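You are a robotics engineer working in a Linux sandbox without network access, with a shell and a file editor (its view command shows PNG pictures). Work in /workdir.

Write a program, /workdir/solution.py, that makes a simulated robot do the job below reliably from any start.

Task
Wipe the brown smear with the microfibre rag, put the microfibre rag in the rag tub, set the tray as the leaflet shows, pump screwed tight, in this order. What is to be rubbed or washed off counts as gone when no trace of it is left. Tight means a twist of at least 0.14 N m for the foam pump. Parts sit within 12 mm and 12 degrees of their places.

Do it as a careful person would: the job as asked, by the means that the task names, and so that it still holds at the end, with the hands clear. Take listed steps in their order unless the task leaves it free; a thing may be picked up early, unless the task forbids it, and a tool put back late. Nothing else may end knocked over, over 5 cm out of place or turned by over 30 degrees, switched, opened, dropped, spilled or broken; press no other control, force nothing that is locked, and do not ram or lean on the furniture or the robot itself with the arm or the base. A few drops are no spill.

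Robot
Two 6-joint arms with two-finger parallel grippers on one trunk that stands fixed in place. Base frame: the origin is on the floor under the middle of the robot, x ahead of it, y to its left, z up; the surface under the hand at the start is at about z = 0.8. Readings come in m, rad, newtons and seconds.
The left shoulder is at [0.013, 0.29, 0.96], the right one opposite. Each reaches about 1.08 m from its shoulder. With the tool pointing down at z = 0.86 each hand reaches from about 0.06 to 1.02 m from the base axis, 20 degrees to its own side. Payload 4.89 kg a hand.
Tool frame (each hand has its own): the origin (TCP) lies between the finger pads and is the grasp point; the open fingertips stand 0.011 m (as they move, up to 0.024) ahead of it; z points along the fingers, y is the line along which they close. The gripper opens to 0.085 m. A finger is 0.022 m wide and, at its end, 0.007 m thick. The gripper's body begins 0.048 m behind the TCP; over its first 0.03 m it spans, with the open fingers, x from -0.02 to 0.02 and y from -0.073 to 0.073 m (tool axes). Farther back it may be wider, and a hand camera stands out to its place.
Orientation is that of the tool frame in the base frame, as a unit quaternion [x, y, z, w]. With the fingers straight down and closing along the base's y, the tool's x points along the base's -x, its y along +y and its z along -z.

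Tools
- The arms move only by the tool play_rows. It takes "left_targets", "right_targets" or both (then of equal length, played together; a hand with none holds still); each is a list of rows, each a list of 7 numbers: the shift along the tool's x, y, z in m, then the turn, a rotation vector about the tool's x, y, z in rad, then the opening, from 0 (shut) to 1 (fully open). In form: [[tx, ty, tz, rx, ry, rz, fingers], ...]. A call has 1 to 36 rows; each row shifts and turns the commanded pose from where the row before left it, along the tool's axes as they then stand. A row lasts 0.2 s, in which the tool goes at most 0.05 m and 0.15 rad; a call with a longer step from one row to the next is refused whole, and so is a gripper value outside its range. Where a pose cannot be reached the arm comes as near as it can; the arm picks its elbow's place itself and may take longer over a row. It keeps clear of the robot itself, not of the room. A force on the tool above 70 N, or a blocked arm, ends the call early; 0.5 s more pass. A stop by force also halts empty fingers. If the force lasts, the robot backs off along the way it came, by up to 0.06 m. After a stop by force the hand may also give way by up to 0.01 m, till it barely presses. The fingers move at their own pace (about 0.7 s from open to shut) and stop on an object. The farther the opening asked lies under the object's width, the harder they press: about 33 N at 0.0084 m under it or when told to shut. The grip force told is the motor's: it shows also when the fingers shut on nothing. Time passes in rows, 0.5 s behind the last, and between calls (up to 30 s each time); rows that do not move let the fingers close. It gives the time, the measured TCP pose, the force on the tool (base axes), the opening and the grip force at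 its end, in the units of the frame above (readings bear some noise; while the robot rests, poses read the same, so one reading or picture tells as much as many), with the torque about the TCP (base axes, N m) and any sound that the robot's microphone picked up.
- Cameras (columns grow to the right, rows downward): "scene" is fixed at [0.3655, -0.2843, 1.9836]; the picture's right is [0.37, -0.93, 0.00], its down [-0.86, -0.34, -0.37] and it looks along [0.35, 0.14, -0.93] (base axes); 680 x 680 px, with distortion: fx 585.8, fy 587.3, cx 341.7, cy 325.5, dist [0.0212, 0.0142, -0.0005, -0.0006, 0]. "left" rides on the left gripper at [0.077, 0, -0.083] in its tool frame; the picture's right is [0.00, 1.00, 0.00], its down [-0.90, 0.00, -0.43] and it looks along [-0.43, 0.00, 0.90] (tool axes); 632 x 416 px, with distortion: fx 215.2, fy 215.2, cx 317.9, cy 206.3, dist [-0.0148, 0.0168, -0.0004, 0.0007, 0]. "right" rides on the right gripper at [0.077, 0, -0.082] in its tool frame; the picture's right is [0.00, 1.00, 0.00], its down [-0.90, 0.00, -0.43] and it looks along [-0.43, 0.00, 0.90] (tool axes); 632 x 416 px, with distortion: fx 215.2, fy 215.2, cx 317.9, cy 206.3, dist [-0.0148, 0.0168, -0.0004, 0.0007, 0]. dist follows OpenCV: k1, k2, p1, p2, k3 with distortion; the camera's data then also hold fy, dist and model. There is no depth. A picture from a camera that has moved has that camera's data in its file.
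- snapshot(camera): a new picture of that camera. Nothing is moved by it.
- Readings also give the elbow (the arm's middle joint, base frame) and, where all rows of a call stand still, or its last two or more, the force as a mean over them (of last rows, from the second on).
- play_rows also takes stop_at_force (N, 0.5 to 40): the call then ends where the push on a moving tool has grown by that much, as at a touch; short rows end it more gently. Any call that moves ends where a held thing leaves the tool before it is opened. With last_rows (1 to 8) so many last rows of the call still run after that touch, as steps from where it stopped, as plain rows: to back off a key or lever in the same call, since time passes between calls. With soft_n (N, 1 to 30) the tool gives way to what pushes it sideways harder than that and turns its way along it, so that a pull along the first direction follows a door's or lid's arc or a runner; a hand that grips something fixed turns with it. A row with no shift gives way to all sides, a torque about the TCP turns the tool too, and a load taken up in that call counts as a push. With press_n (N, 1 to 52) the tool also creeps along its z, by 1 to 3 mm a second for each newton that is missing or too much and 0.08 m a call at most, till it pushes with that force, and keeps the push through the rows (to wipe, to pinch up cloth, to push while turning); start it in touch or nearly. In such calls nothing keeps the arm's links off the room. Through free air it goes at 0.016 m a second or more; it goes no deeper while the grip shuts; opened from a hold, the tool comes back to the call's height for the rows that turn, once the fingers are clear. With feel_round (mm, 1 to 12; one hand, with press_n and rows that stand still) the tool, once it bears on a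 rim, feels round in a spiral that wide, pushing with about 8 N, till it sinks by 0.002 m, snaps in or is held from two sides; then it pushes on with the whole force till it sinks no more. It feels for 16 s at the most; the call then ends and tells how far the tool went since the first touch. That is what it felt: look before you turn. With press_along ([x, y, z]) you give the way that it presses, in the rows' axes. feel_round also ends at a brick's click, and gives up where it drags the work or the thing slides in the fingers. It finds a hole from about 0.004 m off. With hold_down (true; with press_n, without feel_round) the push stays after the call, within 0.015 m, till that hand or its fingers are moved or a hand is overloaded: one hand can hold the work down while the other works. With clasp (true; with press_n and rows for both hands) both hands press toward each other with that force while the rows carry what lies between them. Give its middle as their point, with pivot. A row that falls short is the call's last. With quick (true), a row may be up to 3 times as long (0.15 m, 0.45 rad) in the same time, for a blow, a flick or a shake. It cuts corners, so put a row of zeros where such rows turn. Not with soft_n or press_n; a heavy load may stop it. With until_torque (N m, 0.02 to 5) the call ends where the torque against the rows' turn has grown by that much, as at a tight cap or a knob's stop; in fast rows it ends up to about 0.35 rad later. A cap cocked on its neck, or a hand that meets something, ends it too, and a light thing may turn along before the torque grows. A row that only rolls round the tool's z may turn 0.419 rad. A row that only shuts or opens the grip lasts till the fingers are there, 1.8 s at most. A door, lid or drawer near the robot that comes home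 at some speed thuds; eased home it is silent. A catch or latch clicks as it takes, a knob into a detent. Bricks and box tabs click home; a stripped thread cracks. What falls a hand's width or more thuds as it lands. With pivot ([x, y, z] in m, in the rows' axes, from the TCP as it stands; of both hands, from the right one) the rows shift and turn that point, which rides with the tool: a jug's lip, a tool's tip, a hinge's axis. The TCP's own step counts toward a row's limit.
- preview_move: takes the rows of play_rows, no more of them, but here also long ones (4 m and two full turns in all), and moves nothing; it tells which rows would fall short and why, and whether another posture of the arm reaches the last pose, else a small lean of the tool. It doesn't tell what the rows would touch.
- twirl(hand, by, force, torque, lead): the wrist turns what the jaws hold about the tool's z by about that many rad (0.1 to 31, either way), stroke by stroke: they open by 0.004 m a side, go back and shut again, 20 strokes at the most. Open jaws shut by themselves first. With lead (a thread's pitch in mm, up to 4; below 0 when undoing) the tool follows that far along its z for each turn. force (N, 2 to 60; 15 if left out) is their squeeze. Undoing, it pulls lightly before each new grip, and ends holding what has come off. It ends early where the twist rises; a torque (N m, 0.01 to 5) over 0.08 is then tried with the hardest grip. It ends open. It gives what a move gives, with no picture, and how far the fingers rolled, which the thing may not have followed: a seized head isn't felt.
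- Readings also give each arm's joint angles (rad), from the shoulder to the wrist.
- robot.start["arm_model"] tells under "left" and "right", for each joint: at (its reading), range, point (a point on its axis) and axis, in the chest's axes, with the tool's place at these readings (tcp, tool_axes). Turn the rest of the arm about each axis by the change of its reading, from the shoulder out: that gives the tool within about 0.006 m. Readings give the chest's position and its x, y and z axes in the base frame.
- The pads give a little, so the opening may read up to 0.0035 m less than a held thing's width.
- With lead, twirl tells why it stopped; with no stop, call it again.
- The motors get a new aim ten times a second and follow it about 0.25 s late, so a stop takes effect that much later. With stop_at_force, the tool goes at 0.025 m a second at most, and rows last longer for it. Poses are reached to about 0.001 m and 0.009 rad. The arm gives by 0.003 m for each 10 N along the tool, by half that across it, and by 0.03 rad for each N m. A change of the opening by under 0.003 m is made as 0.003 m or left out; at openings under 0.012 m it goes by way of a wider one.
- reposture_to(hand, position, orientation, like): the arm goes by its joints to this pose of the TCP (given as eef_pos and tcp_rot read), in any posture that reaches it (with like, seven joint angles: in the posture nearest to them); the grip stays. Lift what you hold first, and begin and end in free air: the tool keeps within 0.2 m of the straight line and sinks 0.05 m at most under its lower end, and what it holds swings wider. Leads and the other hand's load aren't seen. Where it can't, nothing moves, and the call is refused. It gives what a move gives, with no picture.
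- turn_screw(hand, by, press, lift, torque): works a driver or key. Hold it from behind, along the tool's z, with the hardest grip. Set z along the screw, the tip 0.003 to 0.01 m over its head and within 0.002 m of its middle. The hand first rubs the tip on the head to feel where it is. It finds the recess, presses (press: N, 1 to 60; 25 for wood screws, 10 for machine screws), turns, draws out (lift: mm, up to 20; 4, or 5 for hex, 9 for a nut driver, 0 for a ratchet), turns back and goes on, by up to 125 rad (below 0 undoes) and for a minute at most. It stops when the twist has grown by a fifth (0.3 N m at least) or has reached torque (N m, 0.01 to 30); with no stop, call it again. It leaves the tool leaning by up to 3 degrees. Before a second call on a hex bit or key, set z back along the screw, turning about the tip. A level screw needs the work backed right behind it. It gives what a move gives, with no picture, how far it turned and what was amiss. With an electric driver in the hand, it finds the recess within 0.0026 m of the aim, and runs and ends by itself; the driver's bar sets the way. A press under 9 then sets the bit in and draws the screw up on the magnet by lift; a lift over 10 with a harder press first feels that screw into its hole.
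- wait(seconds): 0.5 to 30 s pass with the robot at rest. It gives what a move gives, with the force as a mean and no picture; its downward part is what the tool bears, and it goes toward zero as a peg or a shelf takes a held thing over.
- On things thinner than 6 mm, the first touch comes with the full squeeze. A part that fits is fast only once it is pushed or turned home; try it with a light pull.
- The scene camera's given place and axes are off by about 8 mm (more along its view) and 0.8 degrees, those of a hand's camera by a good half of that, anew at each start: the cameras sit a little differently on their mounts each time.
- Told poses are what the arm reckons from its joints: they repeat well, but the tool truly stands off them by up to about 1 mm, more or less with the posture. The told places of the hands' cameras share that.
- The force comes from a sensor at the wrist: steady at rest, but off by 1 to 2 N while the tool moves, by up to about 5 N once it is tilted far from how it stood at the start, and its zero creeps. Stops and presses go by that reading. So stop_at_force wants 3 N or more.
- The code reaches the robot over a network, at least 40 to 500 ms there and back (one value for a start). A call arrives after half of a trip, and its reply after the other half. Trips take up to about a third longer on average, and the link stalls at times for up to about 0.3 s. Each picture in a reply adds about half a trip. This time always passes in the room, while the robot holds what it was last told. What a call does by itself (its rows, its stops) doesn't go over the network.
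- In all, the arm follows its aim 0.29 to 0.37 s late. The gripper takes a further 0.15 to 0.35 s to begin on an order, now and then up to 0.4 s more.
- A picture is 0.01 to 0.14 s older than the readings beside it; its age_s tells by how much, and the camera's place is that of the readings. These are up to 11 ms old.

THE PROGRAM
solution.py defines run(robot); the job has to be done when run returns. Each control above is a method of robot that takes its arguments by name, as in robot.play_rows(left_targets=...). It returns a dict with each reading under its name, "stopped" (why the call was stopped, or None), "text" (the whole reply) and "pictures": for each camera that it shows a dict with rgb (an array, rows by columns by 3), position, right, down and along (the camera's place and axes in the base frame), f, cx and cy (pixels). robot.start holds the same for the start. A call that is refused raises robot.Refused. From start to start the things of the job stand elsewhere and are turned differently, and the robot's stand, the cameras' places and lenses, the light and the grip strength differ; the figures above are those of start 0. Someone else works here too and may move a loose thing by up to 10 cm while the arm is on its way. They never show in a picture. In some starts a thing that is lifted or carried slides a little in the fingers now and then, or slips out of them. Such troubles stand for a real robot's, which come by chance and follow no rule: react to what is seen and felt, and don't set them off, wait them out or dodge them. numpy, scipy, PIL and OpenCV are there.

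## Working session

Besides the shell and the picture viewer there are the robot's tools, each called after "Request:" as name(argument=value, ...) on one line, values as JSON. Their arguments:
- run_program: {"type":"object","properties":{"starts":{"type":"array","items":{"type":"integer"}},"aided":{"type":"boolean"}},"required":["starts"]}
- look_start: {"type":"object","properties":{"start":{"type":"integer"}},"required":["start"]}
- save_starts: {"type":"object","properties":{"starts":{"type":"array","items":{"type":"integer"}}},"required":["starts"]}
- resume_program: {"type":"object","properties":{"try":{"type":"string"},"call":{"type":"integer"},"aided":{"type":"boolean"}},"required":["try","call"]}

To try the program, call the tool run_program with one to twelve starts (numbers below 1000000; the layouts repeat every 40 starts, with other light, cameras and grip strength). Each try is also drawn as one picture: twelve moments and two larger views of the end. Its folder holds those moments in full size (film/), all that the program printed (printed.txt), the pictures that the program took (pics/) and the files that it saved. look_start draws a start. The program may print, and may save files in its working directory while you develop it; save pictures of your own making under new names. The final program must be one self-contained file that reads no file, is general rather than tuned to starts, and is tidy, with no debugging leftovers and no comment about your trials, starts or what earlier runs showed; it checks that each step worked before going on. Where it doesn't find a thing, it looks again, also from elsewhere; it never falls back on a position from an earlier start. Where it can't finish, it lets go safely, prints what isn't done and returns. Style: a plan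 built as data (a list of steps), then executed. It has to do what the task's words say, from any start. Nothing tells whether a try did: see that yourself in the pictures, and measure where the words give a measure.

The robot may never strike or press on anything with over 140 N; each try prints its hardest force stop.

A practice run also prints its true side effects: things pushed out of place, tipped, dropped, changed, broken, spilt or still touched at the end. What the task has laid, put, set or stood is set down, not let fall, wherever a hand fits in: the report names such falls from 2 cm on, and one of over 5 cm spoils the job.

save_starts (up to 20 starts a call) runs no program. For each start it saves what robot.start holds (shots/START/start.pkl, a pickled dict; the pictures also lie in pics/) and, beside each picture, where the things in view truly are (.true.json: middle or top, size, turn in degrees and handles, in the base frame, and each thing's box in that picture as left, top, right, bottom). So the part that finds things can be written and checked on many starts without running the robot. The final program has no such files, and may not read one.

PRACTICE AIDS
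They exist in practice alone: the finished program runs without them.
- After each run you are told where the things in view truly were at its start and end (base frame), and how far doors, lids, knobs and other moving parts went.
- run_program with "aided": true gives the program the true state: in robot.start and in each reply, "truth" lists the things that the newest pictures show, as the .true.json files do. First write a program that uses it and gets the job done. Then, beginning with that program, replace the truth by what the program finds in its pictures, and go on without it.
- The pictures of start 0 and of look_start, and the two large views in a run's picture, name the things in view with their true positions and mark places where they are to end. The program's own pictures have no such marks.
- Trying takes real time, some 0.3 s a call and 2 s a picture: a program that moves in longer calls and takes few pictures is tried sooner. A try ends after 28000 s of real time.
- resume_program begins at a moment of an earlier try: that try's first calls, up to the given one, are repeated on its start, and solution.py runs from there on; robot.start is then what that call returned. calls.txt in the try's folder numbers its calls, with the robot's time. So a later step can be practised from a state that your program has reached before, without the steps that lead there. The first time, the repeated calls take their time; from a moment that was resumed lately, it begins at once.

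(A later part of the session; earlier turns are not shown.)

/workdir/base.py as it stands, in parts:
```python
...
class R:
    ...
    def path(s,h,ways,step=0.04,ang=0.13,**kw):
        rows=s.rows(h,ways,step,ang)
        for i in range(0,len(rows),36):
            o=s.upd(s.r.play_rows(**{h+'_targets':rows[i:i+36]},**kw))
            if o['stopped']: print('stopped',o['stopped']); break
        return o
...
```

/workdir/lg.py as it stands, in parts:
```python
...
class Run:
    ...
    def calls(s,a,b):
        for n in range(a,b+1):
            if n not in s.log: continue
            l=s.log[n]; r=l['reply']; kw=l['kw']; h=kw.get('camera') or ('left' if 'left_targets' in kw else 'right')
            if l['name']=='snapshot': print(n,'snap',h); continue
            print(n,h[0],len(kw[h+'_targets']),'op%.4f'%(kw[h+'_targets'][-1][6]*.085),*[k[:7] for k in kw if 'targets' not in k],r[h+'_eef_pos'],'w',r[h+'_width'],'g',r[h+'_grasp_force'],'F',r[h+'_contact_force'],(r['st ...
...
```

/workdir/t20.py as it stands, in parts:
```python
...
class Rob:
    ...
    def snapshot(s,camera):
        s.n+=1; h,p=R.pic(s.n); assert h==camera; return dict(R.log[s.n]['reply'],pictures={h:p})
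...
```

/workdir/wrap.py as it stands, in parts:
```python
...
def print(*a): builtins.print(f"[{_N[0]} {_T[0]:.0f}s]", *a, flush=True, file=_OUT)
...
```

```bash
cd /workdir && ls runs/053_start2105/pics | grep png | sed -n 25,60p | tr '\n' ' '; cat wrap.py
```

```text
097_left.png 104_left.png 108_right.png 111_right.png 117_right.png 119_right.png 125_right.png 127_right.png 130_right.png 132_right.png 134_right.png 140_right.png 142_right.png 144_left.png 156_right.png 159_left.png 162_left.png 167_right.png 180_left.png 185_right.png 197_left.png 203_right.png 214_left.png 217_right.png 219_right.png 225_right.png 228_right.png 233_right.png 235_right.png 238_right.png 240_right.png 242_right.png 244_right.png 246_right.png 248_right.png 250_right.png 

# ================================================================== DEV WRAPPER
import copy, builtins, pickle, time, traceback
_LOG, _EV, _N, _T = [], [], [0], [0.0]
_OUT = open('out.txt', 'w')
def print(*a): builtins.print(f"[{_N[0]} {_T[0]:.0f}s]", *a, flush=True, file=_OUT)
class _Spy:
    def __init__(s, robot): s._r = robot; s.start = robot.start; s.Refused = robot.Refused
    def __getattr__(s, name):
        f = getattr(s._r, name)
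        def g(**kw):
            if _N[0] > 620: raise RuntimeError('too many calls')
            o = f(**kw); _N[0] += 1; _T[0] = o.get('time', _T[0])
            _LOG.append(dict(n=_N[0], name=name, kw=kw, reply={k: v for k, v in o.items() if k != 'pictures'},
                             cam={h: {k: v for k, v in c.items() if k != 'rgb'} for h, c in (o.get('pictures') or {}).items()}))
            if o.get('stopped') and not ({'stop_at_force', 'until_torque'} & set(kw)): print('STOPPED', o['stopped'])
            return o
        return g
def _state(job):
    sc = job.scene
    return dict(n=_N[0], things={k: dict(pose=t.pose, lost=t.lost, riders=[r.name for r in t.riders], votes=t.votes) for k, t in sc.things.items()},
                low=sc.low.copy(), high=sc.high.copy(), smear=sc.smear, opening=dict(job.arms.opening),
                cams={h: dict(mount=c.mount, told_mount=c.told_mount, counter_colour=c.counter_colour) for h, c in job.arms.cameras.items()},
                job={k: (v.name if isinstance(v, Thing) else copy.deepcopy(v)) for k, v in vars(job).items() if k not in ('arms', 'scene', 'planner')})
def _restore(job, st):
    sc = job.scene
    for k, d in st['things'].items():
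        t = sc[k]; t.pose, t.lost, t.votes, t.riders = d['pose'], d['lost'], d['votes'], [sc[r] for r in d['riders']]
    sc.low, sc.high, sc.smear = st['low'], st['high'], st['smear']; job.arms.opening = dict(st['opening'])
    for k, v in st['job'].items(): setattr(job, k, sc[v] if k == 'held' and v else v)
def _spy_method(cls, name):
    f = getattr(cls, name)
    def g(self, thing, *a, **k):
        before = _state(_JOB[0]); out = f(self, thing, *a, **k)
        _EV.append(dict(what=name, n=_N[0], thing=thing.name, state=before, after=thing.pose, out=out, votes=thing.votes)); return out
    setattr(cls, name, g)
_JOB = []
for _m in ('track', 'track_in_hand', 'locate'): _spy_method(Scene, _m)
_view = Arms.view
def _view2(self, hand):
    v = _view(self, hand); _EV.append(dict(what='view', n=_N[0], hand=hand, state=_state(_JOB[0]))); return v
Arms.view = _view2
_take = Worker.take
def _take2(self, thing, tr):
    t = thing.pose @ tr.grasp
    print(f"take {thing.name} {tr.hand} cost {tr.cost:.2f} w {tr.width} tilt {np.degrees(lean(t @ DOWN)):.0f} roll {Posture(tr.hand, t).roll:.1f} to {tr.goal.support}"); return _take(self, thing, tr)
Worker.take = _take2
def run(robot):
    spy = _Spy(robot)
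    if RESUME:
        old = pickle.load(open(f'/workdir/runs/{RESUME[0]}/log.pkl', 'rb')); spy.start = {}
        for l in old['log']:
            if l['n'] <= dict(old['steps'])[RESUME[1]]['n']: spy.start.update(l['reply'])
    else: _LOG.append(dict(n=0, name='start', kw={}, reply={k: v for k, v in robot.start.items() if k != 'pictures'}, cam={}))
    job = Job(spy); _JOB.append(job); steps = []; first = 0; t0 = time.time(); c0 = time.process_time()
    if RESUME:
        old = pickle.load(open(f'/workdir/runs/{RESUME[0]}/log.pkl', 'rb')); first = RESUME[1]; st = dict(old['steps'])[first]
        _restore(job, st); _N[0] = st['n']
        for h in HANDS:
            l = [l for l in old['log'] if h in l['cam']][0]; r = [k for k in old['log'] if k['n'] == l['n'] - 1][0]['reply']
            c = job.arms.cameras[h] = Camera(dict(l['cam'][h], rgb=np.zeros((416, 632, 3))), pose(r[h + '_eef_pos'], Rotation.from_quat(r[h + '_tcp_rot']).as_rotvec()))
            vars(c).update(st['cams'][h])
        _LOG.extend(l for l in old['log'] if l['n'] <= st['n']); steps = [s for s in old['steps'] if s[0] < first]
    def dump(): pickle.dump(dict(log=_LOG, ev=_EV, steps=steps, end=_state(job), resume=RESUME), open('log.pkl', 'wb'))
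    try:
        bad = []
        for k, step in list(enumerate(PLAN))[first:LAST]:
            steps.append((k, _state(job)))
            if not carry_out(job, step):
                bad.append(step.purpose)
                if STOP_ON_FAIL or k == 0: break
            dump()
        steps.append((k + 1, _state(job)))
        if EXTRA: exec(EXTRA, globals(), dict(job=job, robot=spy))
        print('NOT DONE', bad, 'real', round(time.time() - t0), 'cpu', round(time.process_time() - c0))
    except Exception:
        print(traceback.format_exc()); builtins.print('CRASH', traceback.format_exc().splitlines()[-1])
    try: dump()
    except Exception as e: builtins.print('dump failed', e)
```

```bash
cd /workdir && cat > pm.py <<'E'
import glob,os,cv2,numpy as np
def picmap(run):
    ns=[int(l.split()[0]) for l in open(f'runs/{run}/calls.txt') if l.strip().endswith('snapshot')]
    fs=sorted([f for f in glob.glob(f'runs/{run}/pics/*.png') if not os.path.basename(f).startswith('000')],key=lambda f:int(os.path.basename(f).split('_')[0]))
    return dict(zip(ns,fs))
def show(run,ns,n=3,out='v/a.png',k=1):
    m=picmap(run); ims=[]
    for c in ns:
        im=cv2.imread(m[c]); im=np.clip(im*(235/np.percentile(im,99)),0,255).astype(np.uint8); cv2.putText(im,f'{c} '+os.path.basename(m[c]),(5,20),0,0.7,(0,0,255),2); ims.append(cv2.resize(im,None,fx=k,fy=k))
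    while len(ims)%n: ims.append(ims[0]*0)
    cv2.imwrite(out,np.vstack([np.hstack(ims[i:i+n]) for i in range(0,len(ims),n)]))
E
python - <<'E'
import pm
m=pm.picmap('053_start2105'); print({k:v.split('/')[-1] for k,v in m.items() if 100<k<205})
pm.show('053_start2105',[114,116,126,129,131,136,147,152,178])
E
```

```text
{101: '127_right.png', 103: '130_right.png', 105: '132_right.png', 107: '134_right.png', 112: '140_right.png', 114: '142_right.png', 116: '144_left.png', 126: '156_right.png', 129: '159_left.png', 131: '162_left.png', 136: '167_right.png', 147: '180_left.png', 152: '185_right.png', 163: '197_left.png', 168: '203_right.png', 178: '214_left.png', 181: '217_right.png', 183: '219_right.png', 188: '225_right.png', 191: '228_right.png', 196: '233_right.png', 198: '235_right.png', 200: '238_right.png', 202: '240_right.png', 204: '242_right.png'}
```

View /workdir/v/a.png

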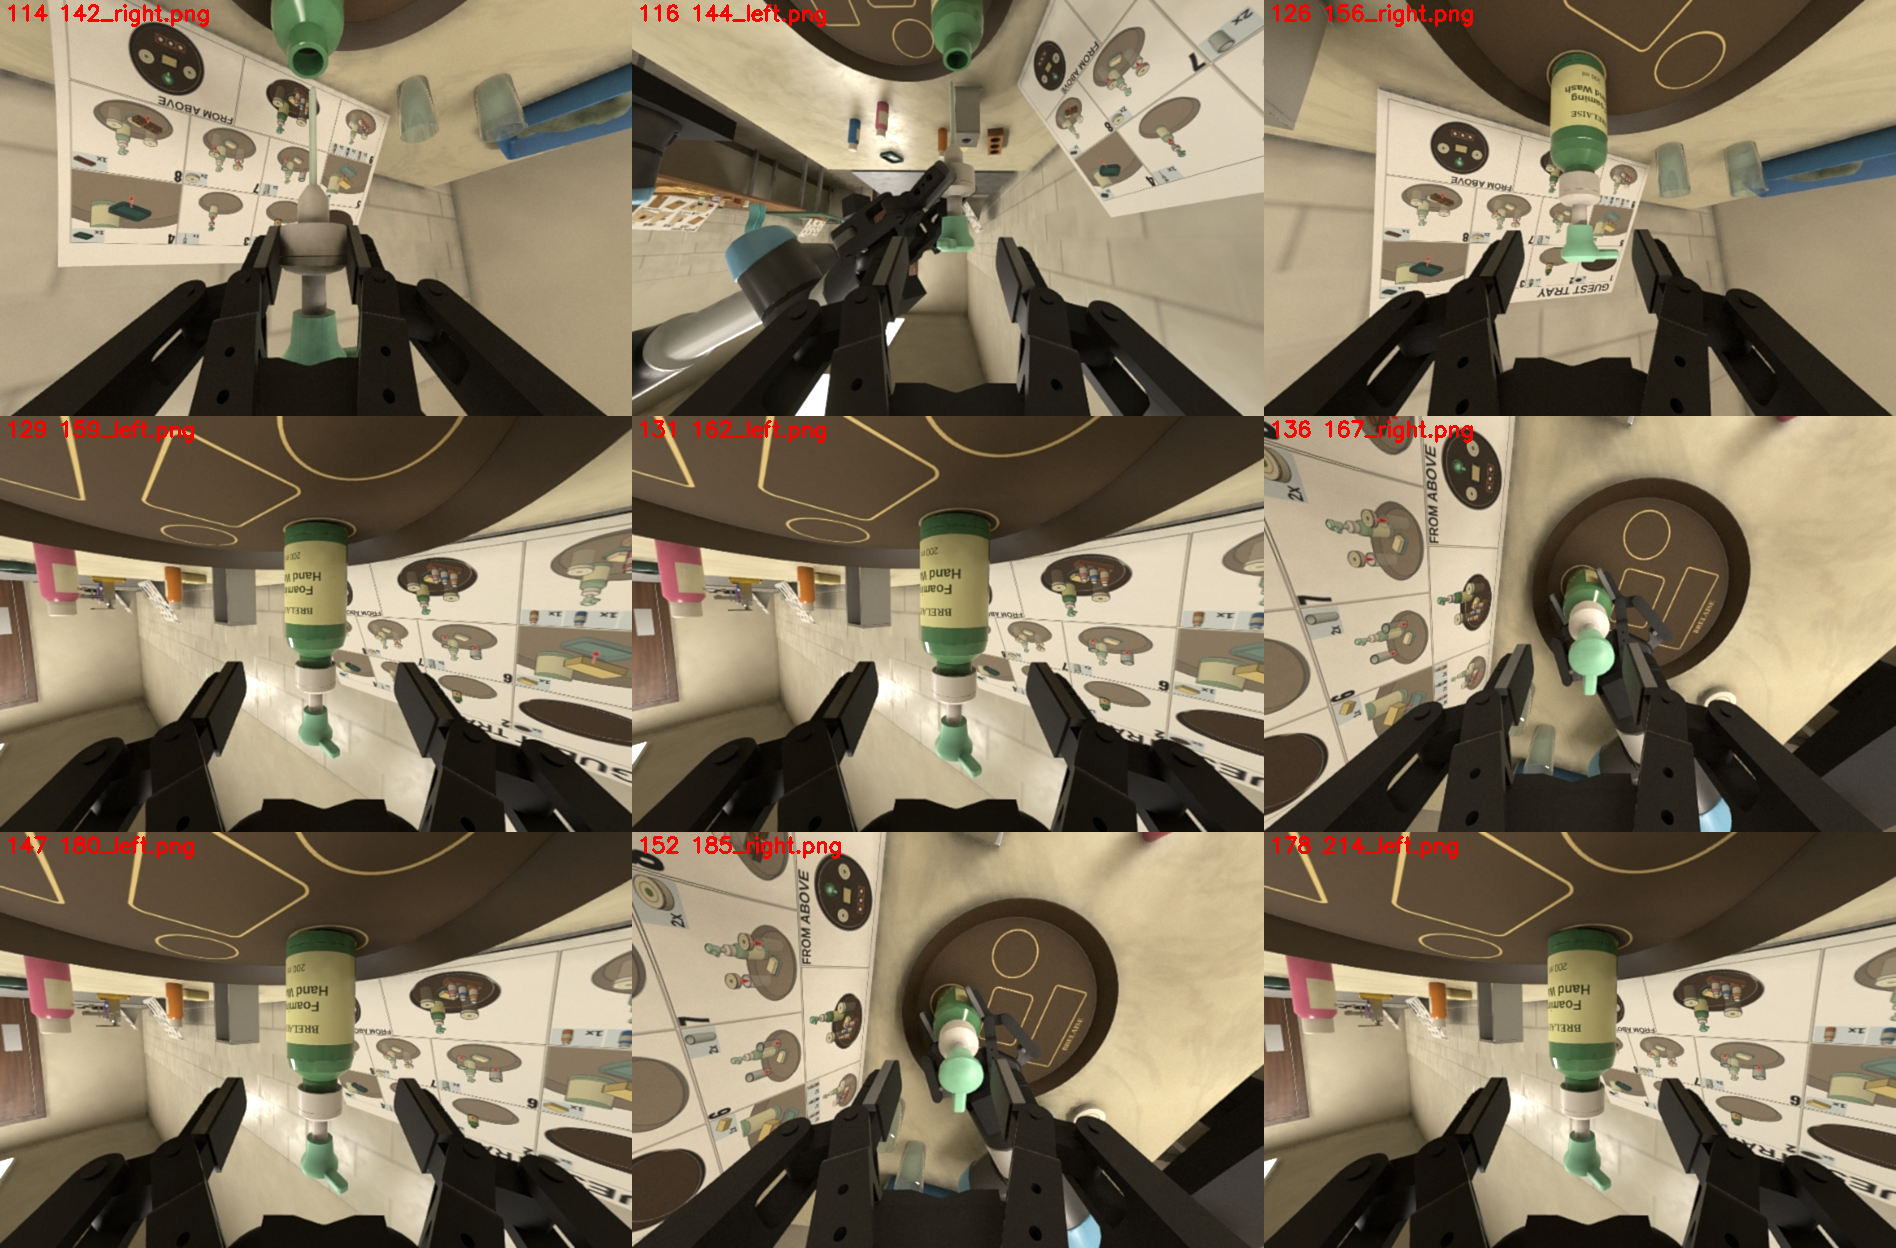

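```bash
cd /workdir && cat > solution.py <<'E'
def run(robot):
    s = robot.start
    print({k: v for k, v in s.items() if k in ('time','left_eef_pos','left_tcp_rot','right_eef_pos','right_tcp_rot','left_width','right_width','right_contact_force','left_contact_force','stopped')})
    for cam in ('right','left'):
        r = robot.snapshot(camera=cam)
        for t in r.get('truth') or []:
            if any(k in t['name'] for k in ('pump','bottle','tray','wash')):
                print(cam, {k: v for k, v in t.items() if k != 'box'})
E
```

```text
(no output)
```

Request:
resume_program(try="053_start2105", call=138, aided=true)

```text
start 2105: the program ran to its end; ended at 367 s after 2 calls; force stops 0; side effects: wt bottle is still touched; picture: runs/055_start2105/film.png
truly, at the start (base frame, m): microfibre rag middle [0.757, -0.116, 0.807], its own corners [[0.65, -0.08, 0.805], [0.647, -0.093, 0.808], [0.843, -0.055, 0.807], [0.847, -0.053, 0.805]], 53% lying open; brown smear middle [0.678, 0.185, 0.8], turned -90.0 degrees; tub top [0.772, 0.395, 0.804], turned -99.0 degrees; guest tray middle [0.761, -0.116, 0.812], turned -88.0 degrees; foam wash bottle middle [1.04, -0.379, 0.862], turned 168.0 degrees; miniature block middle [0.973, -0.522, 0.812], turned -80.0 degrees; body lotion miniature middle [0.818, -0.472, 0.841], turned -5.0 degrees; mouth rinse miniature middle [0.594, -0.431, 0.841], turned 16.0 degrees; face gel miniature middle [0.686, -0.364, 0.841], turned 77.0 degrees; tooth glass middle [0.834, 0.211, 0.843], turned 171.0 degrees; glass cover middle [0.744, 0.212, 0.808], turned 93.0 degrees; tooth glass middle [0.898, 0.104, 0.843], turned -65.0 degrees; glass cover middle [0.7, 0.113, 0.808], turned -25.0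 degrees; china dish middle [0.632, -0.648, 0.808], turned -67.0 degrees; guest soap middle [0.868, -0.542, 0.811], turned 159.0 degrees; foam pump middle [0.661, -0.531, 0.817], turned 20.0 degrees
truly, at the end (base frame, m): guest tray middle [0.761, -0.116, 0.812], turned -88.0 degrees; foam wash bottle middle [0.84, -0.116, 0.866], turned -90.0 degrees; miniature block middle [0.973, -0.522, 0.812], turned -80.0 degrees; body lotion miniature middle [0.818, -0.472, 0.841], turned -5.0 degrees; mouth rinse miniature middle [0.594, -0.431, 0.841], turned 16.0 degrees; face gel miniature middle [0.686, -0.364, 0.841], turned 77.0 degrees; tooth glass middle [0.834, 0.211, 0.843], turned 171.0 degrees; tooth glass middle [0.898, 0.104, 0.843], turned -65.0 degrees; glass cover middle [0.534, 0.03, 0.808], turned -19.0 degrees; china dish middle [0.632, -0.648, 0.808], turned -67.0 degrees; guest soap middle [0.868, -0.542, 0.811], turned 159.0 degrees; foam pump middle [0.838, -0.108, 0.91], turned -166.0 degrees; tray leaflet middle [1.06, -0.083, 0.933], turned -89.0 degrees; pump stand middle [0.873, -0.335, 0.851], turned -90.0 degrees
{'stopped': None, 'time': 366.1, 'left_eef_pos': [0.8453, -0.1211, 0.8794], 'left_tcp_rot': [0.31, 0.759, -0.217, 0.53], 'left_contact_force': [0.6, 1.5, 3.1], 'left_width': 0.0515, 'right_eef_pos': [0.8538, -0.1285, 1.0136], 'right_tcp_rot': [0.801, -0.599, 0.0, -0.001], 'right_contact_force': [-0.4, 0.8, 0.0], 'right_width': 0.052}
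right {'name': 'guest tray', 'centre': [0.761, -0.116, 0.812], 'size': [0.308, 0.308, 0.024], 'yaw': -88.0, 'tilt': 0, 'foot_top_z': [0.8, 0.824]}
right {'name': 'foam wash bottle', 'centre': [0.84, -0.116, 0.866], 'size': [0.054, 0.054, 0.125], 'yaw': -90.0, 'tilt': 0, 'foot_top_z': [0.804, 0.929]}
right {'name': 'foam pump', 'centre': [0.838, -0.108, 0.91], 'size': [0.037, 0.053, 0.165], 'yaw': -166.0, 'tilt': 0, 'foot_top_z': [0.827, 0.992]}
left {'name': 'guest tray', 'centre': [0.761, -0.116, 0.812], 'size': [0.308, 0.308, 0.024], 'yaw': -88.0, 'tilt': 0, 'foot_top_z': [0.8, 0.824]}
left {'name': 'foam wash bottle', 'centre': [0.84, -0.116, 0.866], 'size': [0.054, 0.054, 0.125], 'yaw': -90.0, 'tilt': 0, 'foot_top_z': [0.804, 0.929]}
left {'name': 'foam pump', 'centre': [0.838, -0.108, 0.91], 'size': [0.037, 0.053, 0.165], 'yaw': -166.0, 'tilt': 0, 'foot_top_z': [0.827, 0.992]}
left {'name': 'tray leaflet', 'centre': [1.06, -0.083, 0.933], 'size': [0.42, 0.193, 0.265], 'yaw': -89.0, 'tilt': 0, 'foot_top_z': [0.8, 1.065]}
```

```bash
cd /workdir && cat src/d_fitting.py; cat runs/053_start2105/pics/159_left.json; cat src/c_views.py | sed -n 1,155p
```

```text
# ------------------------------------------------------------------ finding models in pictures

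WELL_BACKED, UNBACKED = 0.5, 0.32


def silhouette(view, part, where):
    """The part's corners that lie on its outline in the picture, in their order, and their pixels."""
    pixels = view.project(apply(where, part.corners)).clip(-4000, 4000)
    order = cv2.convexHull(pixels.astype(np.float32), returnPoints=False)[:, 0]
    return part.corners[order], pixels[order]


def covered(view, placed, grow=1):
    """The pixels that the given (part, pose) pairs take up, unless they lie behind the camera."""
    mask = np.zeros(view.camera.shape, np.uint8)
    for part, where in placed:
        if np.any((apply(where, part.corners) - view.eye) @ view.pose[:3, 2] > 0):
            cv2.fillConvexPoly(mask, silhouette(view, part, where)[1].round().astype(np.int32), 1)
    return cv2.dilate(mask, np.ones((2 * grow + 1,) * 2, np.uint8)) > 0


class Evidence:
    """How far each pixel of a view speaks for each of a model's coats, and against the bare ground.

    Pixels that are `masked` tell nothing, but water the rest down by the share `doubt`.
    """

    def __init__(self, view, model, masked=False, doubt=0.0):
        self.view, self.model = view, model
        self.seen = ~(view.unseen | masked)
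        heeded = self.seen + doubt * (masked & ~view.unseen)
        layers = []
        for coat in model.coats:
            own = view.chance(coat)
            ground = view.chance([paint for paint in GROUND if paint not in coat] or GROUND[:1])
            layers.append((own - ground - 0.25 * (1 - own - ground)) * self.seen)
        layers += [heeded, view.chance([model.key]) * self.seen, self.seen]
        self.percents = np.pad([(100 * layer).astype(np.int8) for layer in layers], ((0, 0), (1, 1), (1, 1)))

    def read(self, layers, rows, columns):
        """The evidence of a coat, or else whether a pixel is heeded (-3), key-coloured (-2) or seen (-1)."""
        return self.percents[layers, rows, columns] / 100

    def look_up(self, poses, points, normals):
        """For points of the model: how squarely they face the camera, and their rows and columns."""
        camera = self.view.camera
        relative = inverse(self.view.pose) @ poses
        local = apply(relative, points)
        facing = -np.sum(normals @ np.swapaxes(relative[:, :3, :3], 1, 2) * local, -1) / norm(local)
        pixels = local[..., :2] / np.maximum(local[..., 2:], 1e-3) * camera.focal + camera.centre + 1.5
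        return (facing, pixels[..., 1].clip(0, camera.shape[0] + 1).astype(int),
                pixels[..., 0].clip(0, camera.shape[1] + 1).astype(int))

    def sums(self, poses):
        """Per pose and coat, with the halo last: the summed evidence, the seen weight, the whole weight."""
        model = self.model
        facing, rows, columns = self.look_up(poses, model.points, model.normals)
        weight, groups = facing.clip(0), np.eye(len(model.coats))[model.coat_of]
        body = [(weight * value) @ groups for value in (
            self.read(model.coat_of, rows, columns), self.read(-3, rows, columns), 1.0)]
        facing, rows, columns = self.look_up(poses, model.halo, model.halo_normals)
        weight = (1 - np.abs(facing) / 0.35).clip(0)
        halo = [(weight * value).sum(1) for value in (self.read(-2, rows, columns), self.read(-1, rows, columns), 1.0)]
        return np.stack([np.c_[b, h] for b, h in zip(body, halo)])


def scores(evidence, poses):
    """How well each pose agrees with the views (-1 to 1), and how many whole views of it there are."""
    sums = [entry.sums(poses) for entry in evidence]
    sight = sum(entry[1, :, :-1].sum(1) / entry[2, :, :-1].sum(1) for entry in sums)
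    value, seen, whole = sum(sums)
    means = value / (seen + 0.25 * whole / len(evidence) + 1e-6) * 1.25 ** (1 / np.maximum(sight, 1))[:, None]
    weights = np.sqrt(whole[:, :-1] + 1.0)
    return np.sum(means[:, :-1] * weights, 1) / weights.sum(1) - means[:, -1], sight


def proposals(evidence, rests, level, count=250):
    """Poses that put some key-coloured point of the model on a pixel of that colour."""
    model, view = evidence.model, evidence.view
    strength = blurred(view.chance([model.key]) * evidence.seen, 1.0)
    strength = (strength > 0.35) * strength / np.sqrt(cv2.blur(strength, (31, 31)) + 0.01)
    if not strength.any():
        return np.zeros((0, 4, 4))
    total = np.cumsum(strength.ravel(), dtype=float)
    pixels = view.camera.pixels.reshape(-1, 2)[np.searchsorted(total, RANDOM.random(count) * total[-1])]
    keyed = np.array([model.key in coat for coat in model.coats])[model.coat_of]
    poses = spin("z", RANDOM.uniform(-np.pi, np.pi, count)) @ rests[RANDOM.integers(len(rests), size=count)]
    points = apply(poses, RANDOM.choice(model.points[keyed], count)[:, None])[:, 0]
    return pose(view.on_level(pixels, level + points[:, 2]) - points) @ poses


def freedom(shifts, turns, axes=np.eye(3)):
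    """The motions (columns: shift and turn) that are a given size along and about each of the axes."""
    return np.kron(np.eye(2), axes) * np.r_[np.ones(3) * shifts, np.ones(3) * turns]


def climb(evidence, poses, motions, allowed=None, rounds=6):
    """The best pose that ever smaller random motions lead to from the given ones."""
    def rate(tried):
        return scores(evidence, tried)[0] - (0 if allowed is None else 2 * ~allowed(tried))

    values = rate(poses)
    for k in range(rounds):
        keep = np.argsort(-values)[:max(3, 24 >> k)]
        steps = 0.7 ** k * RANDOM.normal(size=(240 // len(keep), len(keep), 6)) @ motions.T
        steps[0] = 0
        tried = nudged(poses[keep], steps, evidence[0].model.centre)
        values = rate(tried.reshape(-1, 4, 4)).reshape(steps.shape[:2])
        poses, values = tried[values.argmax(0), np.arange(len(keep))], values.max(0)
    return poses[values.argmax()]


ROUND = np.linspace(0, 2 * np.pi, 180, endpoint=False)
SPOKES = np.c_[np.cos(ROUND), np.sin(ROUND), 0 * ROUND]
APART = np.abs(wrap(ROUND - ROUND[:, None]))


def label_votes(evidence, where):
    """For each angle round a labelled thing, how well a view agrees with its label being centred there."""
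    radius, low, high, span = evidence.model.label
    points = radius * SPOKES + np.linspace(low + 0.004, high - 0.004, 9)[:, None, None] * UP
    facing, rows, columns = evidence.look_up(where[None], points.reshape(-1, 3), np.tile(SPOKES, (9, 1)))
    paper = np.pad(evidence.view.chance(LABEL_PAINTS) * evidence.seen, 1)[rows, columns]
    votes = ((facing - 0.3).clip(0) * (paper - evidence.read(-2, rows, columns))).reshape(9, -1).mean(0)
    return ((np.radians(span) - APART) / ROUND[1] + 0.5).clip(0, 1) @ votes


def nozzle_votes(evidence, where):
    """For each angle round the pump, how well a view agrees with its nozzle pointing there."""
    points = (np.linspace(0.021, 0.032, 5)[:, None, None] * SPOKES + NOZZLE_HEIGHT * UP).reshape(-1, 3)
    _, rows, columns = evidence.look_up(where[None], points, points)
    key, seen = evidence.read(slice(-2, None), rows, columns)
    eye = apply(inverse(where), evidence.view.eye[None])[0]
    hidden = np.any([part.screens(eye, points, 10.0 if "mint" in part.paints else 1.0, 0.002)
                     for part in evidence.model.solids[:-1]], axis=0)
    sunken = apply(where, points)[:, 2] < COUNTER + 0.001
    votes = (~hidden * (key - 0.35 * seen) - 2 * sunken).reshape(5, -1).mean(0) - 0.1 * (SPOKES @ where[2, :3]).clip(0)
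    return (APART < NOZZLE_SPAN) @ votes


def front_of(votes):
    """The angle that the votes speak for, and the doubt in it."""
    belief = np.exp((votes - votes.max()) / 0.25)
    mean = belief @ np.exp(1j * ROUND) / belief.sum()
    offsets = wrap(ROUND - np.angle(mean))
    return ROUND[np.argmax(belief * (2 - np.abs(offsets).clip(max=1)))], np.sqrt(belief @ offsets ** 2 / belief.sum())


def outline(view, model, where):
    """Per part, points along its visible outline and their outward normals in the picture."""
    eye = apply(inverse(where), view.eye[None])[0]
    for part in model.parts:
        towards = eye - part.middle[:3, 3]
        if part.role == "bulk" or (part.flat and towards @ part.middle[:3, 2] < 0.25 * norm(towards)):
            continue
        corners, pixels = silhouette(view, part, where)
        if len(corners) < 3:
            continue
        sides = np.roll(pixels, -1, 0) - pixels
        ends = np.r_[0, np.cumsum(norm(sides))]
        along = np.linspace(0, ends[-1], int(np.clip(ends[-1] / 2.5, 6, 150)), endpoint=False)
        k = np.searchsorted(ends, along, side="right") - 1
        share = ((along - ends[k]) / norm(sides)[k])[:, None]
        points = corners[k] * (1 - share) + np.roll(corners, -1, 0)[k] * share
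        keep = np.ones(len(points), bool)
        for other in model.solids:
            if other is not part and not part.flat:
                keep &= ~other.screens(eye, points, 10.0 if other.paints[0] == part.paints[0] else 1.0)
        if keep.any():
            yield part, points[keep], (sides[k] @ [[0, -1], [1, 0]] / norm(sides)[k, None])[keep]


def edge_gaps(view, model, where, reach, seen):
    """Match a model's outline to the edges within `reach` pixels of it.

    Gives the outline's seen points, the pixels that each moves outward per metre along the
    base axes, the pixels by which it should, the trust in that, and the edge's contrast over the grain.
    """
    offsets = np.arange(-reach - 2, reach + 2.1, 0.5)
    found = [(np.zeros((0, 3)), np.zeros((0, 3)), np.zeros(0), np.zeros(0), np.zeros(0))]
    for part, points, normals in outline(view, model, where):
        points = apply(where, points)
        grid = view.project(points)[:, None] + offsets[:, None] * normals[:, None]

        def profile(image):
            return sum(sampled(image, grid + k * normals[:, None, ::-1] * [1, -1]) for k in (-1, 0, 1)) / 3

        colour = profile(view.colour)
        if part.role == "line":
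            light = colour.mean(-1) * (1 if part.paints == ("gold",) else -1)
            sharpness = 2 * light[:, 4:-4] - light[:, :-8] - light[:, 8:]
            merit = (light[:, 4:-4] - np.maximum(light[:, :-8], light[:, 8:])) / 0.12
        else:
            sharpness = norm(colour[:, 6:-2] - colour[:, 2:-6])
            own = profile(view.chance(part.paints))
            merit = (0.25 + 0.75 * (own[:, :-8] - own[:, 8:])).clip(0) * np.sqrt(sharpness / 0.15)
        rows = np.arange(len(points))[:, None]
        k = np.argmax(merit * (1 - 0.3 * np.abs(offsets[4:-4]) / reach), 1)[:, None]
        trust = merit[rows, k][:, 0].clip(0, 1) ** 2
        near = (k + np.arange(-2, 3)).clip(1, merit.shape[1] - 2)
        k = near[rows, sharpness[rows, near].argmax(1)[:, None]]
        before, peak, after = sharpness[rows, k + np.arange(-1, 2)].T
        bend = np.minimum(before - 2 * peak + after, -1e-6)
        gaps = offsets[4:-4][k[:, 0]] + (0.25 * (before - after) / bend).clip(-0.3, 0.3)
        keep = sampled(seen.view(np.uint8), grid[rows, k + [0, 4, 8]]).min(1) > 0
        local = (points - view.eye) @ view.pose[:3, :3]
        across = normals * view.camera.focal / local[:, 2:]
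        pulls = np.c_[across, -np.sum(across * local[:, :2], 1) / local[:, 2]] @ view.pose[:3, :3].T
        found.append([column[keep] for column in (points, pulls, gaps, trust, peak - 1.5 * view.grain)])
    return [np.concatenate(column) for column in zip(*found)]


def balance(edges, reach, about):
    """The normal equations for a shift and a turn about a point that would close the gaps."""
    points, pulls, gaps, trust, _ = edges
    rows = np.c_[pulls, np.cross(points - about, pulls)]
    weights = trust / (1 + (gaps / (0.3 * reach)) ** 2) ** 2 / 3.0
    return rows.T @ (weights[:, None] * rows), rows.T @ (weights * gaps)


def fitted(evidence, start, motions, reaches=(5, 3, 2, 2)):
    """The pose within about `motions` of `start` whose outline lies on the pictures' edges."""
    where, moved, model = start, np.zeros(6), evidence[0].model
    for reach in reaches:
        edges = zip(*(edge_gaps(entry.view, model, where, reach, entry.seen) for entry in evidence))
        stiffness, force = balance(map(np.concatenate, edges), reach, model.middle(where))
        step = np.linalg.solve(motions.T @ stiffness @ motions + np.eye(6), motions.T @ force - moved)
        moved += step
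        where = nudged(where, motions @ step, model.centre)
    return where


def backing(evidence, where):
    """The share of the model's seen outline that lies on edges of the pictures, more or less as its colours agree."""
    edges = zip(*(edge_gaps(entry.view, entry.model, where, 4, entry.seen) for entry in evidence))
    _, _, gaps, _, contrast = map(np.concatenate, edges)
    share = np.sum((1.8 - np.abs(gaps)).clip(0, 1) * (contrast / 0.05).clip(0, 1)) / (len(gaps) + 5)
    return share + 0.25 * scores(evidence, where[None])[0][0]


def best_fit(evidence, starts, motions, reaches, favour=0.0):
    """The best backed of the fits from several poses, and its backing. The first pose may be favoured."""
    fits = []
    for start in starts:
        where = fitted(evidence, start, motions, reaches)
        fits.append((where, backing(evidence, where)))
        if fits[-1][1] + favour > 0.85:
            break
    return max(fits, key=lambda fit: fit[1] + favour * (fit is fits[0]))


def propped(evidence, flat, backed, reaches):
    """A thing's pose and backing when it is let lean on something, if that fits clearly better than lying flat."""
    model = evidence[0].model
    tilts = RANDOM.normal(size=(40, 6)) @ freedom([0.004, 0.004, 0], [0.2, 0.2, 0.05]).T
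    levels = model.lowest(flat) + 0.025 * RANDOM.random(len(tilts)) ** 4
    starts = model.grounded(nudged(flat, tilts, model.centre), levels)
    where, better = best_fit(evidence, starts, freedom(0.004, 0.1), reaches)
    return (where, better) if better > max(backed + 0.15, WELL_BACKED) else (flat, backed)


def marks_aligned(views, tray):
    """The tray's pose turned to where its printed marks show best."""
    turned = tray @ spin("z", np.radians(np.arange(-30, 31, 3)) - heading(tray[:3, 0]))
    return max(turned, key=lambda where: sum(
        edge_gaps(view, MODELS["tray"], where, 2, ~view.unseen)[3].sum() for view in views))


def calibrate(views, tray):
    """Correct the cameras' mounts by their views of the tray and of their own open finger pads."""
    cameras = list(dict.fromkeys(view.camera for view in views))
    slack = np.concatenate([[.02, .02, 1e-4, 1e-4, 1e-4, .2]] + [np.repeat([.006, .008], 3)] * len(cameras)
                           + [np.repeat([5e-4, 1.2e-3], 3)] * len(views))
    state = np.zeros(len(slack))
    tools, start = [view.tool for view in views], tray
    for reach in (14, 9, 6, 4, 3, 2, 2, 2):
        stiffness, force = np.diag(slack ** -2.0), -state / slack ** 2
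        for k, view in enumerate(views):
            mount = 6 + 6 * cameras.index(view.camera) + np.arange(6)
            stray = 6 + 6 * len(cameras) + 6 * k + np.arange(6)
            for model, where, unseen in ((MODELS["tray"], tray, view.unseen),
                                         (OPEN_PADS, view.tool, view.camera.blind)):
                motion = np.zeros((6, len(slack)))
                motion[:, mount] = -np.kron(np.eye(2), view.pose[:3, :3])
                if where is tray:
                    motion[:, stray] = -np.eye(6)
                    motion[:, :6] = np.eye(6)
                    motion[:3, 5] = np.cross(UP, view.eye - tray[:3, 3])
                matrix, vector = balance(edge_gaps(view, model, where, reach, ~unseen), reach, view.eye)
                stiffness += motion.T @ matrix @ motion
                force += motion.T @ vector
        state += np.linalg.solve(stiffness, force)
        steps = state.reshape(-1, 6)
        tray = nudged(start, steps[0], np.zeros(3))
        for camera, step in zip(cameras, steps[1:]):
            camera.mount = camera.told_mount @ pose(step[:3], step[3:])
        for view, tool, step in zip(views, tools, steps[1 + len(cameras):]):
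            view.tool = nudged(tool, step, view.camera.mount[:3, 3])
            view.mask_robot()
    return tray
{"position": [0.7027, 0.0219, 0.8635], "right": [0.6897, 0.7241, 0.0], "down": [-0.0717, 0.0683, 0.9951], "along": [0.7206, -0.6863, 0.099], "f": 215.2, "cx": 317.9, "cy": 206.3, "fy": 215.2, "dist": [-0.0148, 0.0168, -0.0004, 0.0007, 0], "model": "radial", "age_s": 0.035}

# ------------------------------------------------------------------ pictures

# Colours are (log red/green, log blue/green, log brightness), taken against the counter's.
# Each paint: its colour in the light and in the shade, its scatter in hue and in brightness,
# and how common it is.
PAINTS = {
    "counter": ((0, 0, .06), (.02, -.035, -.35), .012, .11, 6),
    "smear": ((.035, -.05, -.3), (.10, -.17, -.85), .018, .11, 1),
    "glass": ((-.045, .02, -.22), (-.11, .02, -.55), .022, .13, 1),
    "murk": ((-.1, .07, -.65), (.0, .03, -1.1), .035, .13, .5),
    "rag": ((-.1, -.05, -.35), (-.1, -.065, -1.0), .018, .11, 1),
    "purple": ((.03, .27, -.4), (.08, .25, -1.2), .04, .2, .5),
    "brown": ((.11, -.06, -.8), (.19, -.27, -1.55), .04, .14, 3),
    "white": ((-.015, .125, .4), (0, .07, -.35), .02, .13, 1),
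    "card": ((-.02, .085, .34), (-.01, .03, -.08), .015, .11, .7),
    "steel": ((-.01, .065, -.28), (0, .04, -1.0), .03, .11, 1),
    "black": ((0, .04, -1.45), (0, 0, -2.9), .07, .15, 2),
    "yellow": ((.035, -.17, .2), (.07, -.27, -.55), .028, .18, 1),
    "label": ((-.03, -.13, .1), (.0, -.3, -.7), .028, .18, .5),
    "green": ((-.33, -.16, -.35), (-.55, -.4, -1.5), .07, .3, 1),
    "leaf": ((-.08, -.16, -.15), (-.16, -.4, -.65), .035, .2, 1),
    "mint": ((-.26, .03, .35), (-.37, -.05, -.5), .045, .18, 1),
    "tube": ((-.06, .05, .25), (-.08, .0, -.15), .018, .12, .3),
    "teal": ((-.2, .14, -.6), (-.56, .08, -1.4), .06, .3, 1),
    "blue": ((-.22, .33, -.35), (-.64, .55, -.9), .06, .4, 1),
    "pink": ((.25, .12, -.2), (.62, .35, -.55), .06, .38, 1),
    "orange": ((.3, -.36, -.2), (.45, -.75, -.75), .055, .28, 1),
    "wood": ((.225, -.17, -.35), (.30, -.4, -1.15), .04, .16, 1),
    "hole": ((.28, -.25, -1.4), (.5, -.65, -2.6), .09, .2, 1),
}
SHOWS_COUNTER = ("counter", "smear", "glass")
GROUND = ("counter", "smear", "brown")
LABEL_PAINTS = ("label", "yellow", "counter", "smear", "card", "white")
BALL = directions(150)


def blurred(image, sigma):
    return cv2.GaussianBlur(image, (0, 0), sigma)


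def sampled(image, pixels):
    """The image's values at a grid of pixel positions; zero outside it."""
    return cv2.remap(image, pixels.astype(np.float32), None, cv2.INTER_LINEAR)


def counter_tone(tone, worktop):
    """The colour that the bare counter would have at each pixel, with its light and glare."""
    size, tone, worktop = worktop.shape[::-1], tone[::4, ::4], worktop[::4, ::4]
    a, b, light = np.moveaxis(tone, -1, 0)
    bare = (worktop & (np.abs(a + 0.15 * b) < 0.025) & (light > -0.5)
            & (np.abs(b - 0.1 * light - 0.2 * np.maximum(light - 0.1, 0)) < 0.035))
    bare &= cv2.morphologyEx(np.ascontiguousarray(light), cv2.MORPH_GRADIENT, np.ones((3, 3))) < 0.2
    count, patches = cv2.connectedComponents(bare.astype(np.uint8), connectivity=4)
    yellowish = np.bincount(patches.ravel(), (b < 0.035).ravel(), count) / np.bincount(patches.ravel()).clip(1)
    bare &= yellowish[patches] > 0.2
    for slack in (0.12, 0.07, 0.07):
        weight = bare.astype(np.float32)[..., None]
        near, far = ((blurred(tone * weight, sigma), blurred(weight, sigma)[..., None]) for sigma in (4, 16))
        ground = (near[0] + 0.1 * far[0]) / (near[1] + 0.1 * far[1] + 1e-5)
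        bare &= light > ground[..., 2] - slack
    return cv2.resize(ground, size, interpolation=cv2.INTER_LINEAR)


def paint_chances(tone, ground, worktop):
    """For each paint, the chance (0 to 255) that a pixel shows it."""
    plain = worktop & (np.abs(tone - ground).max(-1) < 0.08)
    rough = tone[..., 1] - blurred(tone[..., 1], 3.0)
    grain = 1.6 * np.median(np.abs(rough[plain])) if plain.any() else 0.01
    noise = (grain * np.exp(-tone[..., 2])) ** 2
    planes = {True: cv2.split(tone - ground), False: cv2.split(tone)}
    likely = {}
    for name, (lit, shaded, scatter, light_scatter, share) in PAINTS.items():
        scale = np.array([1.25, 1.0, scatter / light_scatter])
        way = (np.array(shaded) - lit) * scale
        off = [(plane - start) * float(s) for plane, start, s in zip(planes[name in SHOWS_COUNTER], lit, scale)]
        along = sum(o * float(w) for o, w in zip(off, way / (way @ way))).clip(0, 1)
        variance = noise + scatter ** 2
        miss = 1 + sum((o - along * float(w)) ** 2 for o, w in zip(off, way)) / (8 * variance)
        miss *= miss
        likely[name] = share / (variance * miss * miss * miss)
    total = sum(likely.values()) + 1.5
    return {name: (value / total * 255).astype(np.uint8) for name, value in likely.items()}


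class Camera:
    """What is learnt of a hand camera: how it sits on the tool, and how it sees the counter."""

    def __init__(self, picture, tool):
        told = pose(picture["position"], Rotation.from_matrix(
            np.array([picture["right"], picture["down"], picture["along"]], float).T).as_rotvec())
        self.told_mount = self.mount = inverse(tool) @ told
        self.focal = np.array([picture["f"], picture.get("fy", picture["f"])])
        self.centre = np.array([picture["cx"], picture["cy"]])
        self.shape = picture["rgb"].shape[:2]
        lens = np.array([[self.focal[0], 0, self.centre[0]], [0, self.focal[1], self.centre[1]], [0, 0, 1]])
        self.maps = u, v = cv2.initUndistortRectifyMap(
            lens, np.array(picture.get("dist", [0.0] * 5), float), None, lens, self.shape[::-1], cv2.CV_32FC1)
        self.blind = (u < 1) | (v < 1) | (u > self.shape[1] - 2) | (v > self.shape[0] - 2)
        self.pixels = np.stack(np.meshgrid(np.arange(self.shape[1]), np.arange(self.shape[0])), -1)
        self.counter_colour = None


class View:
    """One picture, freed of distortion and colour cast, with the chance of each paint at each pixel."""

    def __init__(self, camera, picture, tool, robot):
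        self.camera, self.tool, self.robot = camera, tool, robot
        rgb = cv2.remap(picture["rgb"].astype(np.float32), *camera.maps, cv2.INTER_CUBIC,
                        borderMode=cv2.BORDER_REPLICATE).clip(0, 255)
        x, y, _ = np.moveaxis(self.on_level(camera.pixels, COUNTER), -1, 0)
        worktop = (x > 0.3) & (x < 1.15) & (y > -0.8) & (y < 0.5)
        if camera.counter_colour is None:
            colours = rgb[worktop & (x > 0.45) & (rgb.sum(-1) > 0.5 * np.percentile(rgb.sum(-1), 90))]
            camera.counter_colour = np.median(colours, axis=0)
        self.colour = rgb / camera.counter_colour
        self.grain = np.median(norm(self.colour[::3, 2:] - self.colour[::3, :-2]))
        red, green, blue = np.moveaxis(np.log(blurred(self.colour, 0.8) + 0.02), -1, 0)
        self.light = (red + green + blue) / 3
        tone = np.stack([red - green, blue - green, self.light], -1)
        ground = counter_tone(tone, worktop)
        self.shade = ground[..., 2] - self.light
        self.chances = paint_chances(tone, ground, worktop)
        self.mask_robot()

    def mask_robot(self):
        """Count the pixels that the robot's balls (x, y, z, radius) cover as unseen."""
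        mask = self.camera.blind.astype(np.uint8)
        for *centre, radius in self.robot:
            if (centre - self.eye) @ self.pose[:3, 2] > radius:
                pixels = self.project(centre + radius * BALL).clip(-4000, 4000).round().astype(np.int32)
                cv2.fillConvexPoly(mask, cv2.convexHull(pixels), 1)
        self.unseen = mask > 0

    def chance(self, paints):
        return sum(self.chances[name].astype(np.float32) for name in paints) / 255

    @property
    def pose(self):
        return self.tool @ self.camera.mount

    @property
    def eye(self):
        return self.pose[:3, 3]

    def project(self, points):
        local = (points - self.eye) @ self.pose[:3, :3]
        return local[..., :2] / np.maximum(local[..., 2:], 1e-3) * self.camera.focal + self.camera.centre

    def on_level(self, pixels, level):
        """Where the pixels' rays meet the height `level`."""
        axes = self.pose[:3, :3].T
        rays = (pixels - self.camera.centre) / self.camera.focal @ axes[:2] + axes[2]
        return self.eye + rays * ((level - self.eye[2]) / np.minimum(rays[..., 2], -1e-3))[..., None]
```

```bash
cd /workdir && cat dev.py | head -40; cat src/e_arms.py | sed -n 60,144p; cat runs/054_start2105/out.txt | head -40
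```

```text
"""load src/*.py into one namespace + truth helpers"""
import glob,pickle,sys,os,types,numpy as np
def source(upto='z',root='/workdir/src'): return ''.join(open(f).read() for f in sorted(glob.glob(root+'/*.py')) if os.path.basename(f)[0]<=upto)
def core(upto='z'):
    m=types.ModuleType('core'); sys.modules['core']=m
    for f in sorted(glob.glob('/workdir/src/*.py')):
        if os.path.basename(f)[0]<=upto: exec(compile(open(f).read(),f,'exec'),m.__dict__)
    return m
KIND={'guest tray':'tray','tub':'tub','foam wash bottle':'bottle','miniature block':'block','body lotion miniature':'orange','mouth rinse miniature':'blue','face gel miniature':'pink','tooth glass':'glass','glass cover':'cover','china dish':'dish','guest soap':'soap','foam pump':'pump'}
def true_pose(C,t):
    k=KIND[t['name']]; yaw=np.radians(t['yaw'])
    if k=='tub': return C.shift(t['top'][0],t['top'][1],t['top'][2]-.004)@C.spin('z',yaw+np.pi/2)
    m=C.MODELS[k]
    if k=='pump':
        tl=np.radians(t['tilt'])
        if t['tilt']<30: R=C.spin('z',yaw-np.pi/2)
        elif t['tilt']<86: R=C.spin('z',yaw-np.pi/2)@C.spin('y',tl)
        else: R=C.spin('z',yaw)@C.spin('x',tl)
        return C.pose(t['centre'])@R@C.shift(-.008,0,-.0825)@C.spin('z',np.pi)
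    return C.pose(t['centre'])@C.spin('z',yaw+np.pi/2)@C.shift(z=-t['size'][2]/2)
def true_things(C,s):
    import truth
    out=[]
    for n,ts in truth.things(s%40).items():
        if n in KIND:
            for t in ts: out.append((KIND[n],true_pose(C,t)))
    return out
np.set_printoptions(precision=4,suppress=True,linewidth=170)
def toolpose(C,st,h): return C.pose(st[h+'_eef_pos'],C.Rotation.from_quat(st[h+'_tcp_rot']).as_rotvec())
def views(C,d,names,cams=None):
    from util import ld
    cams={} if cams is None else cams; out=[]
    for n in names:
        e=ld(f'{d}/{n}.pkl'); st=e['st']
        h=min(('left','right'),key=lambda h:np.linalg.norm(np.array(st[h+'_eef_pos'])-e['cam']['position']))
        T=toolpose(C,st,h)
        if h not in cams: cams[h]=C.Camera(e['cam'],T)
        v=C.View(cams[h],e['cam'],T); v.hand=h; v.truth=e.get('truth'); v.width=st[h+'_width']; v.name=n; out.append(v)
    return out,cams
SHOW=dict(counter=(215,205,170),smear=(150,100,0),glass=(0,255,255),murk=(0,150,200),rag=(110,140,90),purple=(150,0,200),brown=(70,45,30),white=(255,255,255),card=(230,200,255),steel=(130,130,140),black=(20,20,20),yellow=(255,230,0),label=(200,220,80),green=(0,130,0),leaf=(120,255,0),mint=(100,255,180),tube=(190,255,190),teal=(0,90,90),blue=(0,60,255),pink=(255,60,160),orange=(255,130,0),wood=(170,80,40),hole=(90,0,0))
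        self.out = np.sqrt(flat ** 2 - WRIST_ASIDE ** 2) - WRIST_AHEAD * np.cos(self.pitch)
        self.rise = self.wrist[..., 2] - self.shoulder[2] + WRIST_AHEAD * np.sin(self.pitch)
        self.span = np.hypot(self.out, self.rise)
        self.ease = np.minimum.reduce([
            (0.811 - self.span) / 0.03, (self.span - 0.165) / 0.03, (flat - 0.25) / 0.05,
            (ROLL_LIMIT - np.abs(self.roll)) / 0.3, (1.4 - np.abs(self.pitch + 0.1)) / 0.2,
            (0.95 - np.abs(sideways[..., 2])) / 0.1,
            (0.8 + 0.22 * np.sin(self.side * self.roll + 1.0) ** 2 - self.side * sideways[..., 2]) / 0.06,
            (1.4 - np.abs(pan)) / 0.2, (self.wrist[..., 0] - 0.22) / 0.05]).clip(max=1)

    def balls(self, width):
        """The centres of the balls that fill the hand and the arm."""
        cosine = (self.span ** 2 + UPPER_ARM ** 2 - FOREARM ** 2) / (2 * UPPER_ARM * self.span)
        slope = (np.arctan2(self.rise, self.out) + np.arccos(cosine.clip(-1, 1)))[..., None]
        elbow = self.shoulder + UPPER_ARM * (np.cos(slope) * self.ahead + np.sin(slope) * UP)
        end = self.shoulder + self.out[..., None] * self.ahead + self.rise[..., None] * UP
        inward = -self.side * WRIST_ASIDE * self.aside
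        arm = ([self.shoulder + inward + (elbow - self.shoulder) * k / 4 for k in range(1, 5)]
               + [elbow + (end - elbow) * k / 6 for k in range(7)]
               + [end + inward / 2, end + inward, (end + inward + self.wrist) / 2])
        return np.concatenate([apply(self.tools, hand_balls(width)), np.stack(arm, -2)], -2)


def paced(way, pace=ROW_SHIFT):
    """Poses along a way, one row apart, from its first to its last."""
    cost = np.r_[0, np.cumsum(np.maximum(norm(np.diff(way[:, :3, 3], axis=0)) / pace,
                                         norm(turn_of(inverse(way[:-1]) @ way[1:])) / ROW_TURN) + 1e-6)]
    places = np.interp(np.linspace(0, cost[-1], int(cost[-1]) + 2), cost, np.arange(len(way)))
    legs = places.astype(int).clip(max=len(way) - 2)
    return np.array([between(way[k], way[k + 1], [place - k])[0] for k, place in zip(legs, places)])


class Arms:
    """The robot's controls, in terms of poses, with its latest readings."""

    def __init__(self, robot):
        self.robot, self.readings = robot, dict(robot.start)
        self.opening = {hand: min(self.width(hand), FULL_OPENING) for hand in HANDS}
        self.cameras = {}

    def tool(self, hand):
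        return pose(self.readings[hand + "_eef_pos"], Rotation.from_quat(self.readings[hand + "_tcp_rot"]).as_rotvec())

    def width(self, hand):
        return self.readings[hand + "_width"]

    def grips(self, hand):
        """Whether something keeps the fingers from the opening that they were asked for."""
        return self.width(hand) > self.opening[hand] + 0.0015

    def torque(self, hand):
        return np.array(self.readings[hand + "_ft_torque"])

    def balls(self, hand):
        return Posture(hand, self.tool(hand)).balls(np.clip(self.width(hand), 0, FULL_OPENING))

    def follow(self, hand, poses, **options):
        """Play the rows that lead from each pose to the next. Gives why they were stopped, or None."""
        steps = inverse(poses[:-1]) @ poses[1:]
        rows = np.c_[steps[:, :3, 3], turn_of(steps), np.full(len(steps), self.opening[hand] / FULL_OPENING)]
        for k in range(0, len(rows), MOST_ROWS):
            self.readings.update(self.robot.play_rows(**{hand + "_targets": rows[k:k + MOST_ROWS].tolist()}, **options))
            if self.readings["stopped"]:
                return self.readings["stopped"]
        return None

    def go(self, hand, *targets, pace=ROW_SHIFT, **options):
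        """Move in straight lines through the target poses."""
        ends = [self.tool(hand), *targets]
        legs = [paced(np.array(pair), pace)[1:] for pair in zip(ends, targets)]
        return self.follow(hand, np.concatenate([ends[:1], *legs]), **options)

    def set_fingers(self, hand, width, rows=1, **options):
        self.opening[hand] = float(np.clip(width, 0.0, FULL_OPENING))
        return self.follow(hand, np.array([np.eye(4)] * (rows + 1)), **options)

    def view(self, hand):
        """Take a picture, in which what the robot hides counts as unseen."""
        self.readings.update(self.robot.snapshot(camera=hand))
        picture, tool = self.readings["pictures"][hand], self.tool(hand)
        if hand not in self.cameras:
            self.cameras[hand] = Camera(picture, tool)
        return View(self.cameras[hand], picture, tool, np.vstack([
            np.c_[self.balls(hand), BALL_RADII][IN_OWN_PICTURE],
            np.c_[self.balls(other(hand)), BALL_RADII + 0.005]]))
[23 55s] done: find the things
[25 80s] take right cover right cost 0.18 w 0.058 tilt 0 roll -1.2 to None
[40 110s] take left cover left cost 0.24 w 0.058 tilt 0 roll -0.4 to None
[45 121s] setback (clear the smear): the left cover was not gripped: the fingers stand 0.0545 m apart
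[47 122s] the left cover is 0.052 m from where it was
[49 125s] take left cover left cost 0.11 w 0.058 tilt 0 roll -0.4 to None
[63 150s] done: clear the smear
[81 223s] done: wipe the smear
[90 241s] done: put the rag in the tub
[90 241s] done: leave the tub in its place
[90 241s] done: leave the tray in its place
[95 257s] take bottle right cost 1.79 w 0.054 tilt 30 roll -0.1 to the tray
[107 281s] done: stand the bottle on the tray
[115 303s] take pump right cost 2.18 w 0.0366 tilt 43 roll 0.4 to the bottle
[130 339s] done: put the pump in the bottle
[185 484s] the pump is tight after 9.5 rad, under a twist of 0.60 N m
[188 491s] done: screw the pump tight
[188 491s] NOT DONE [] real 740 cpu 52
```

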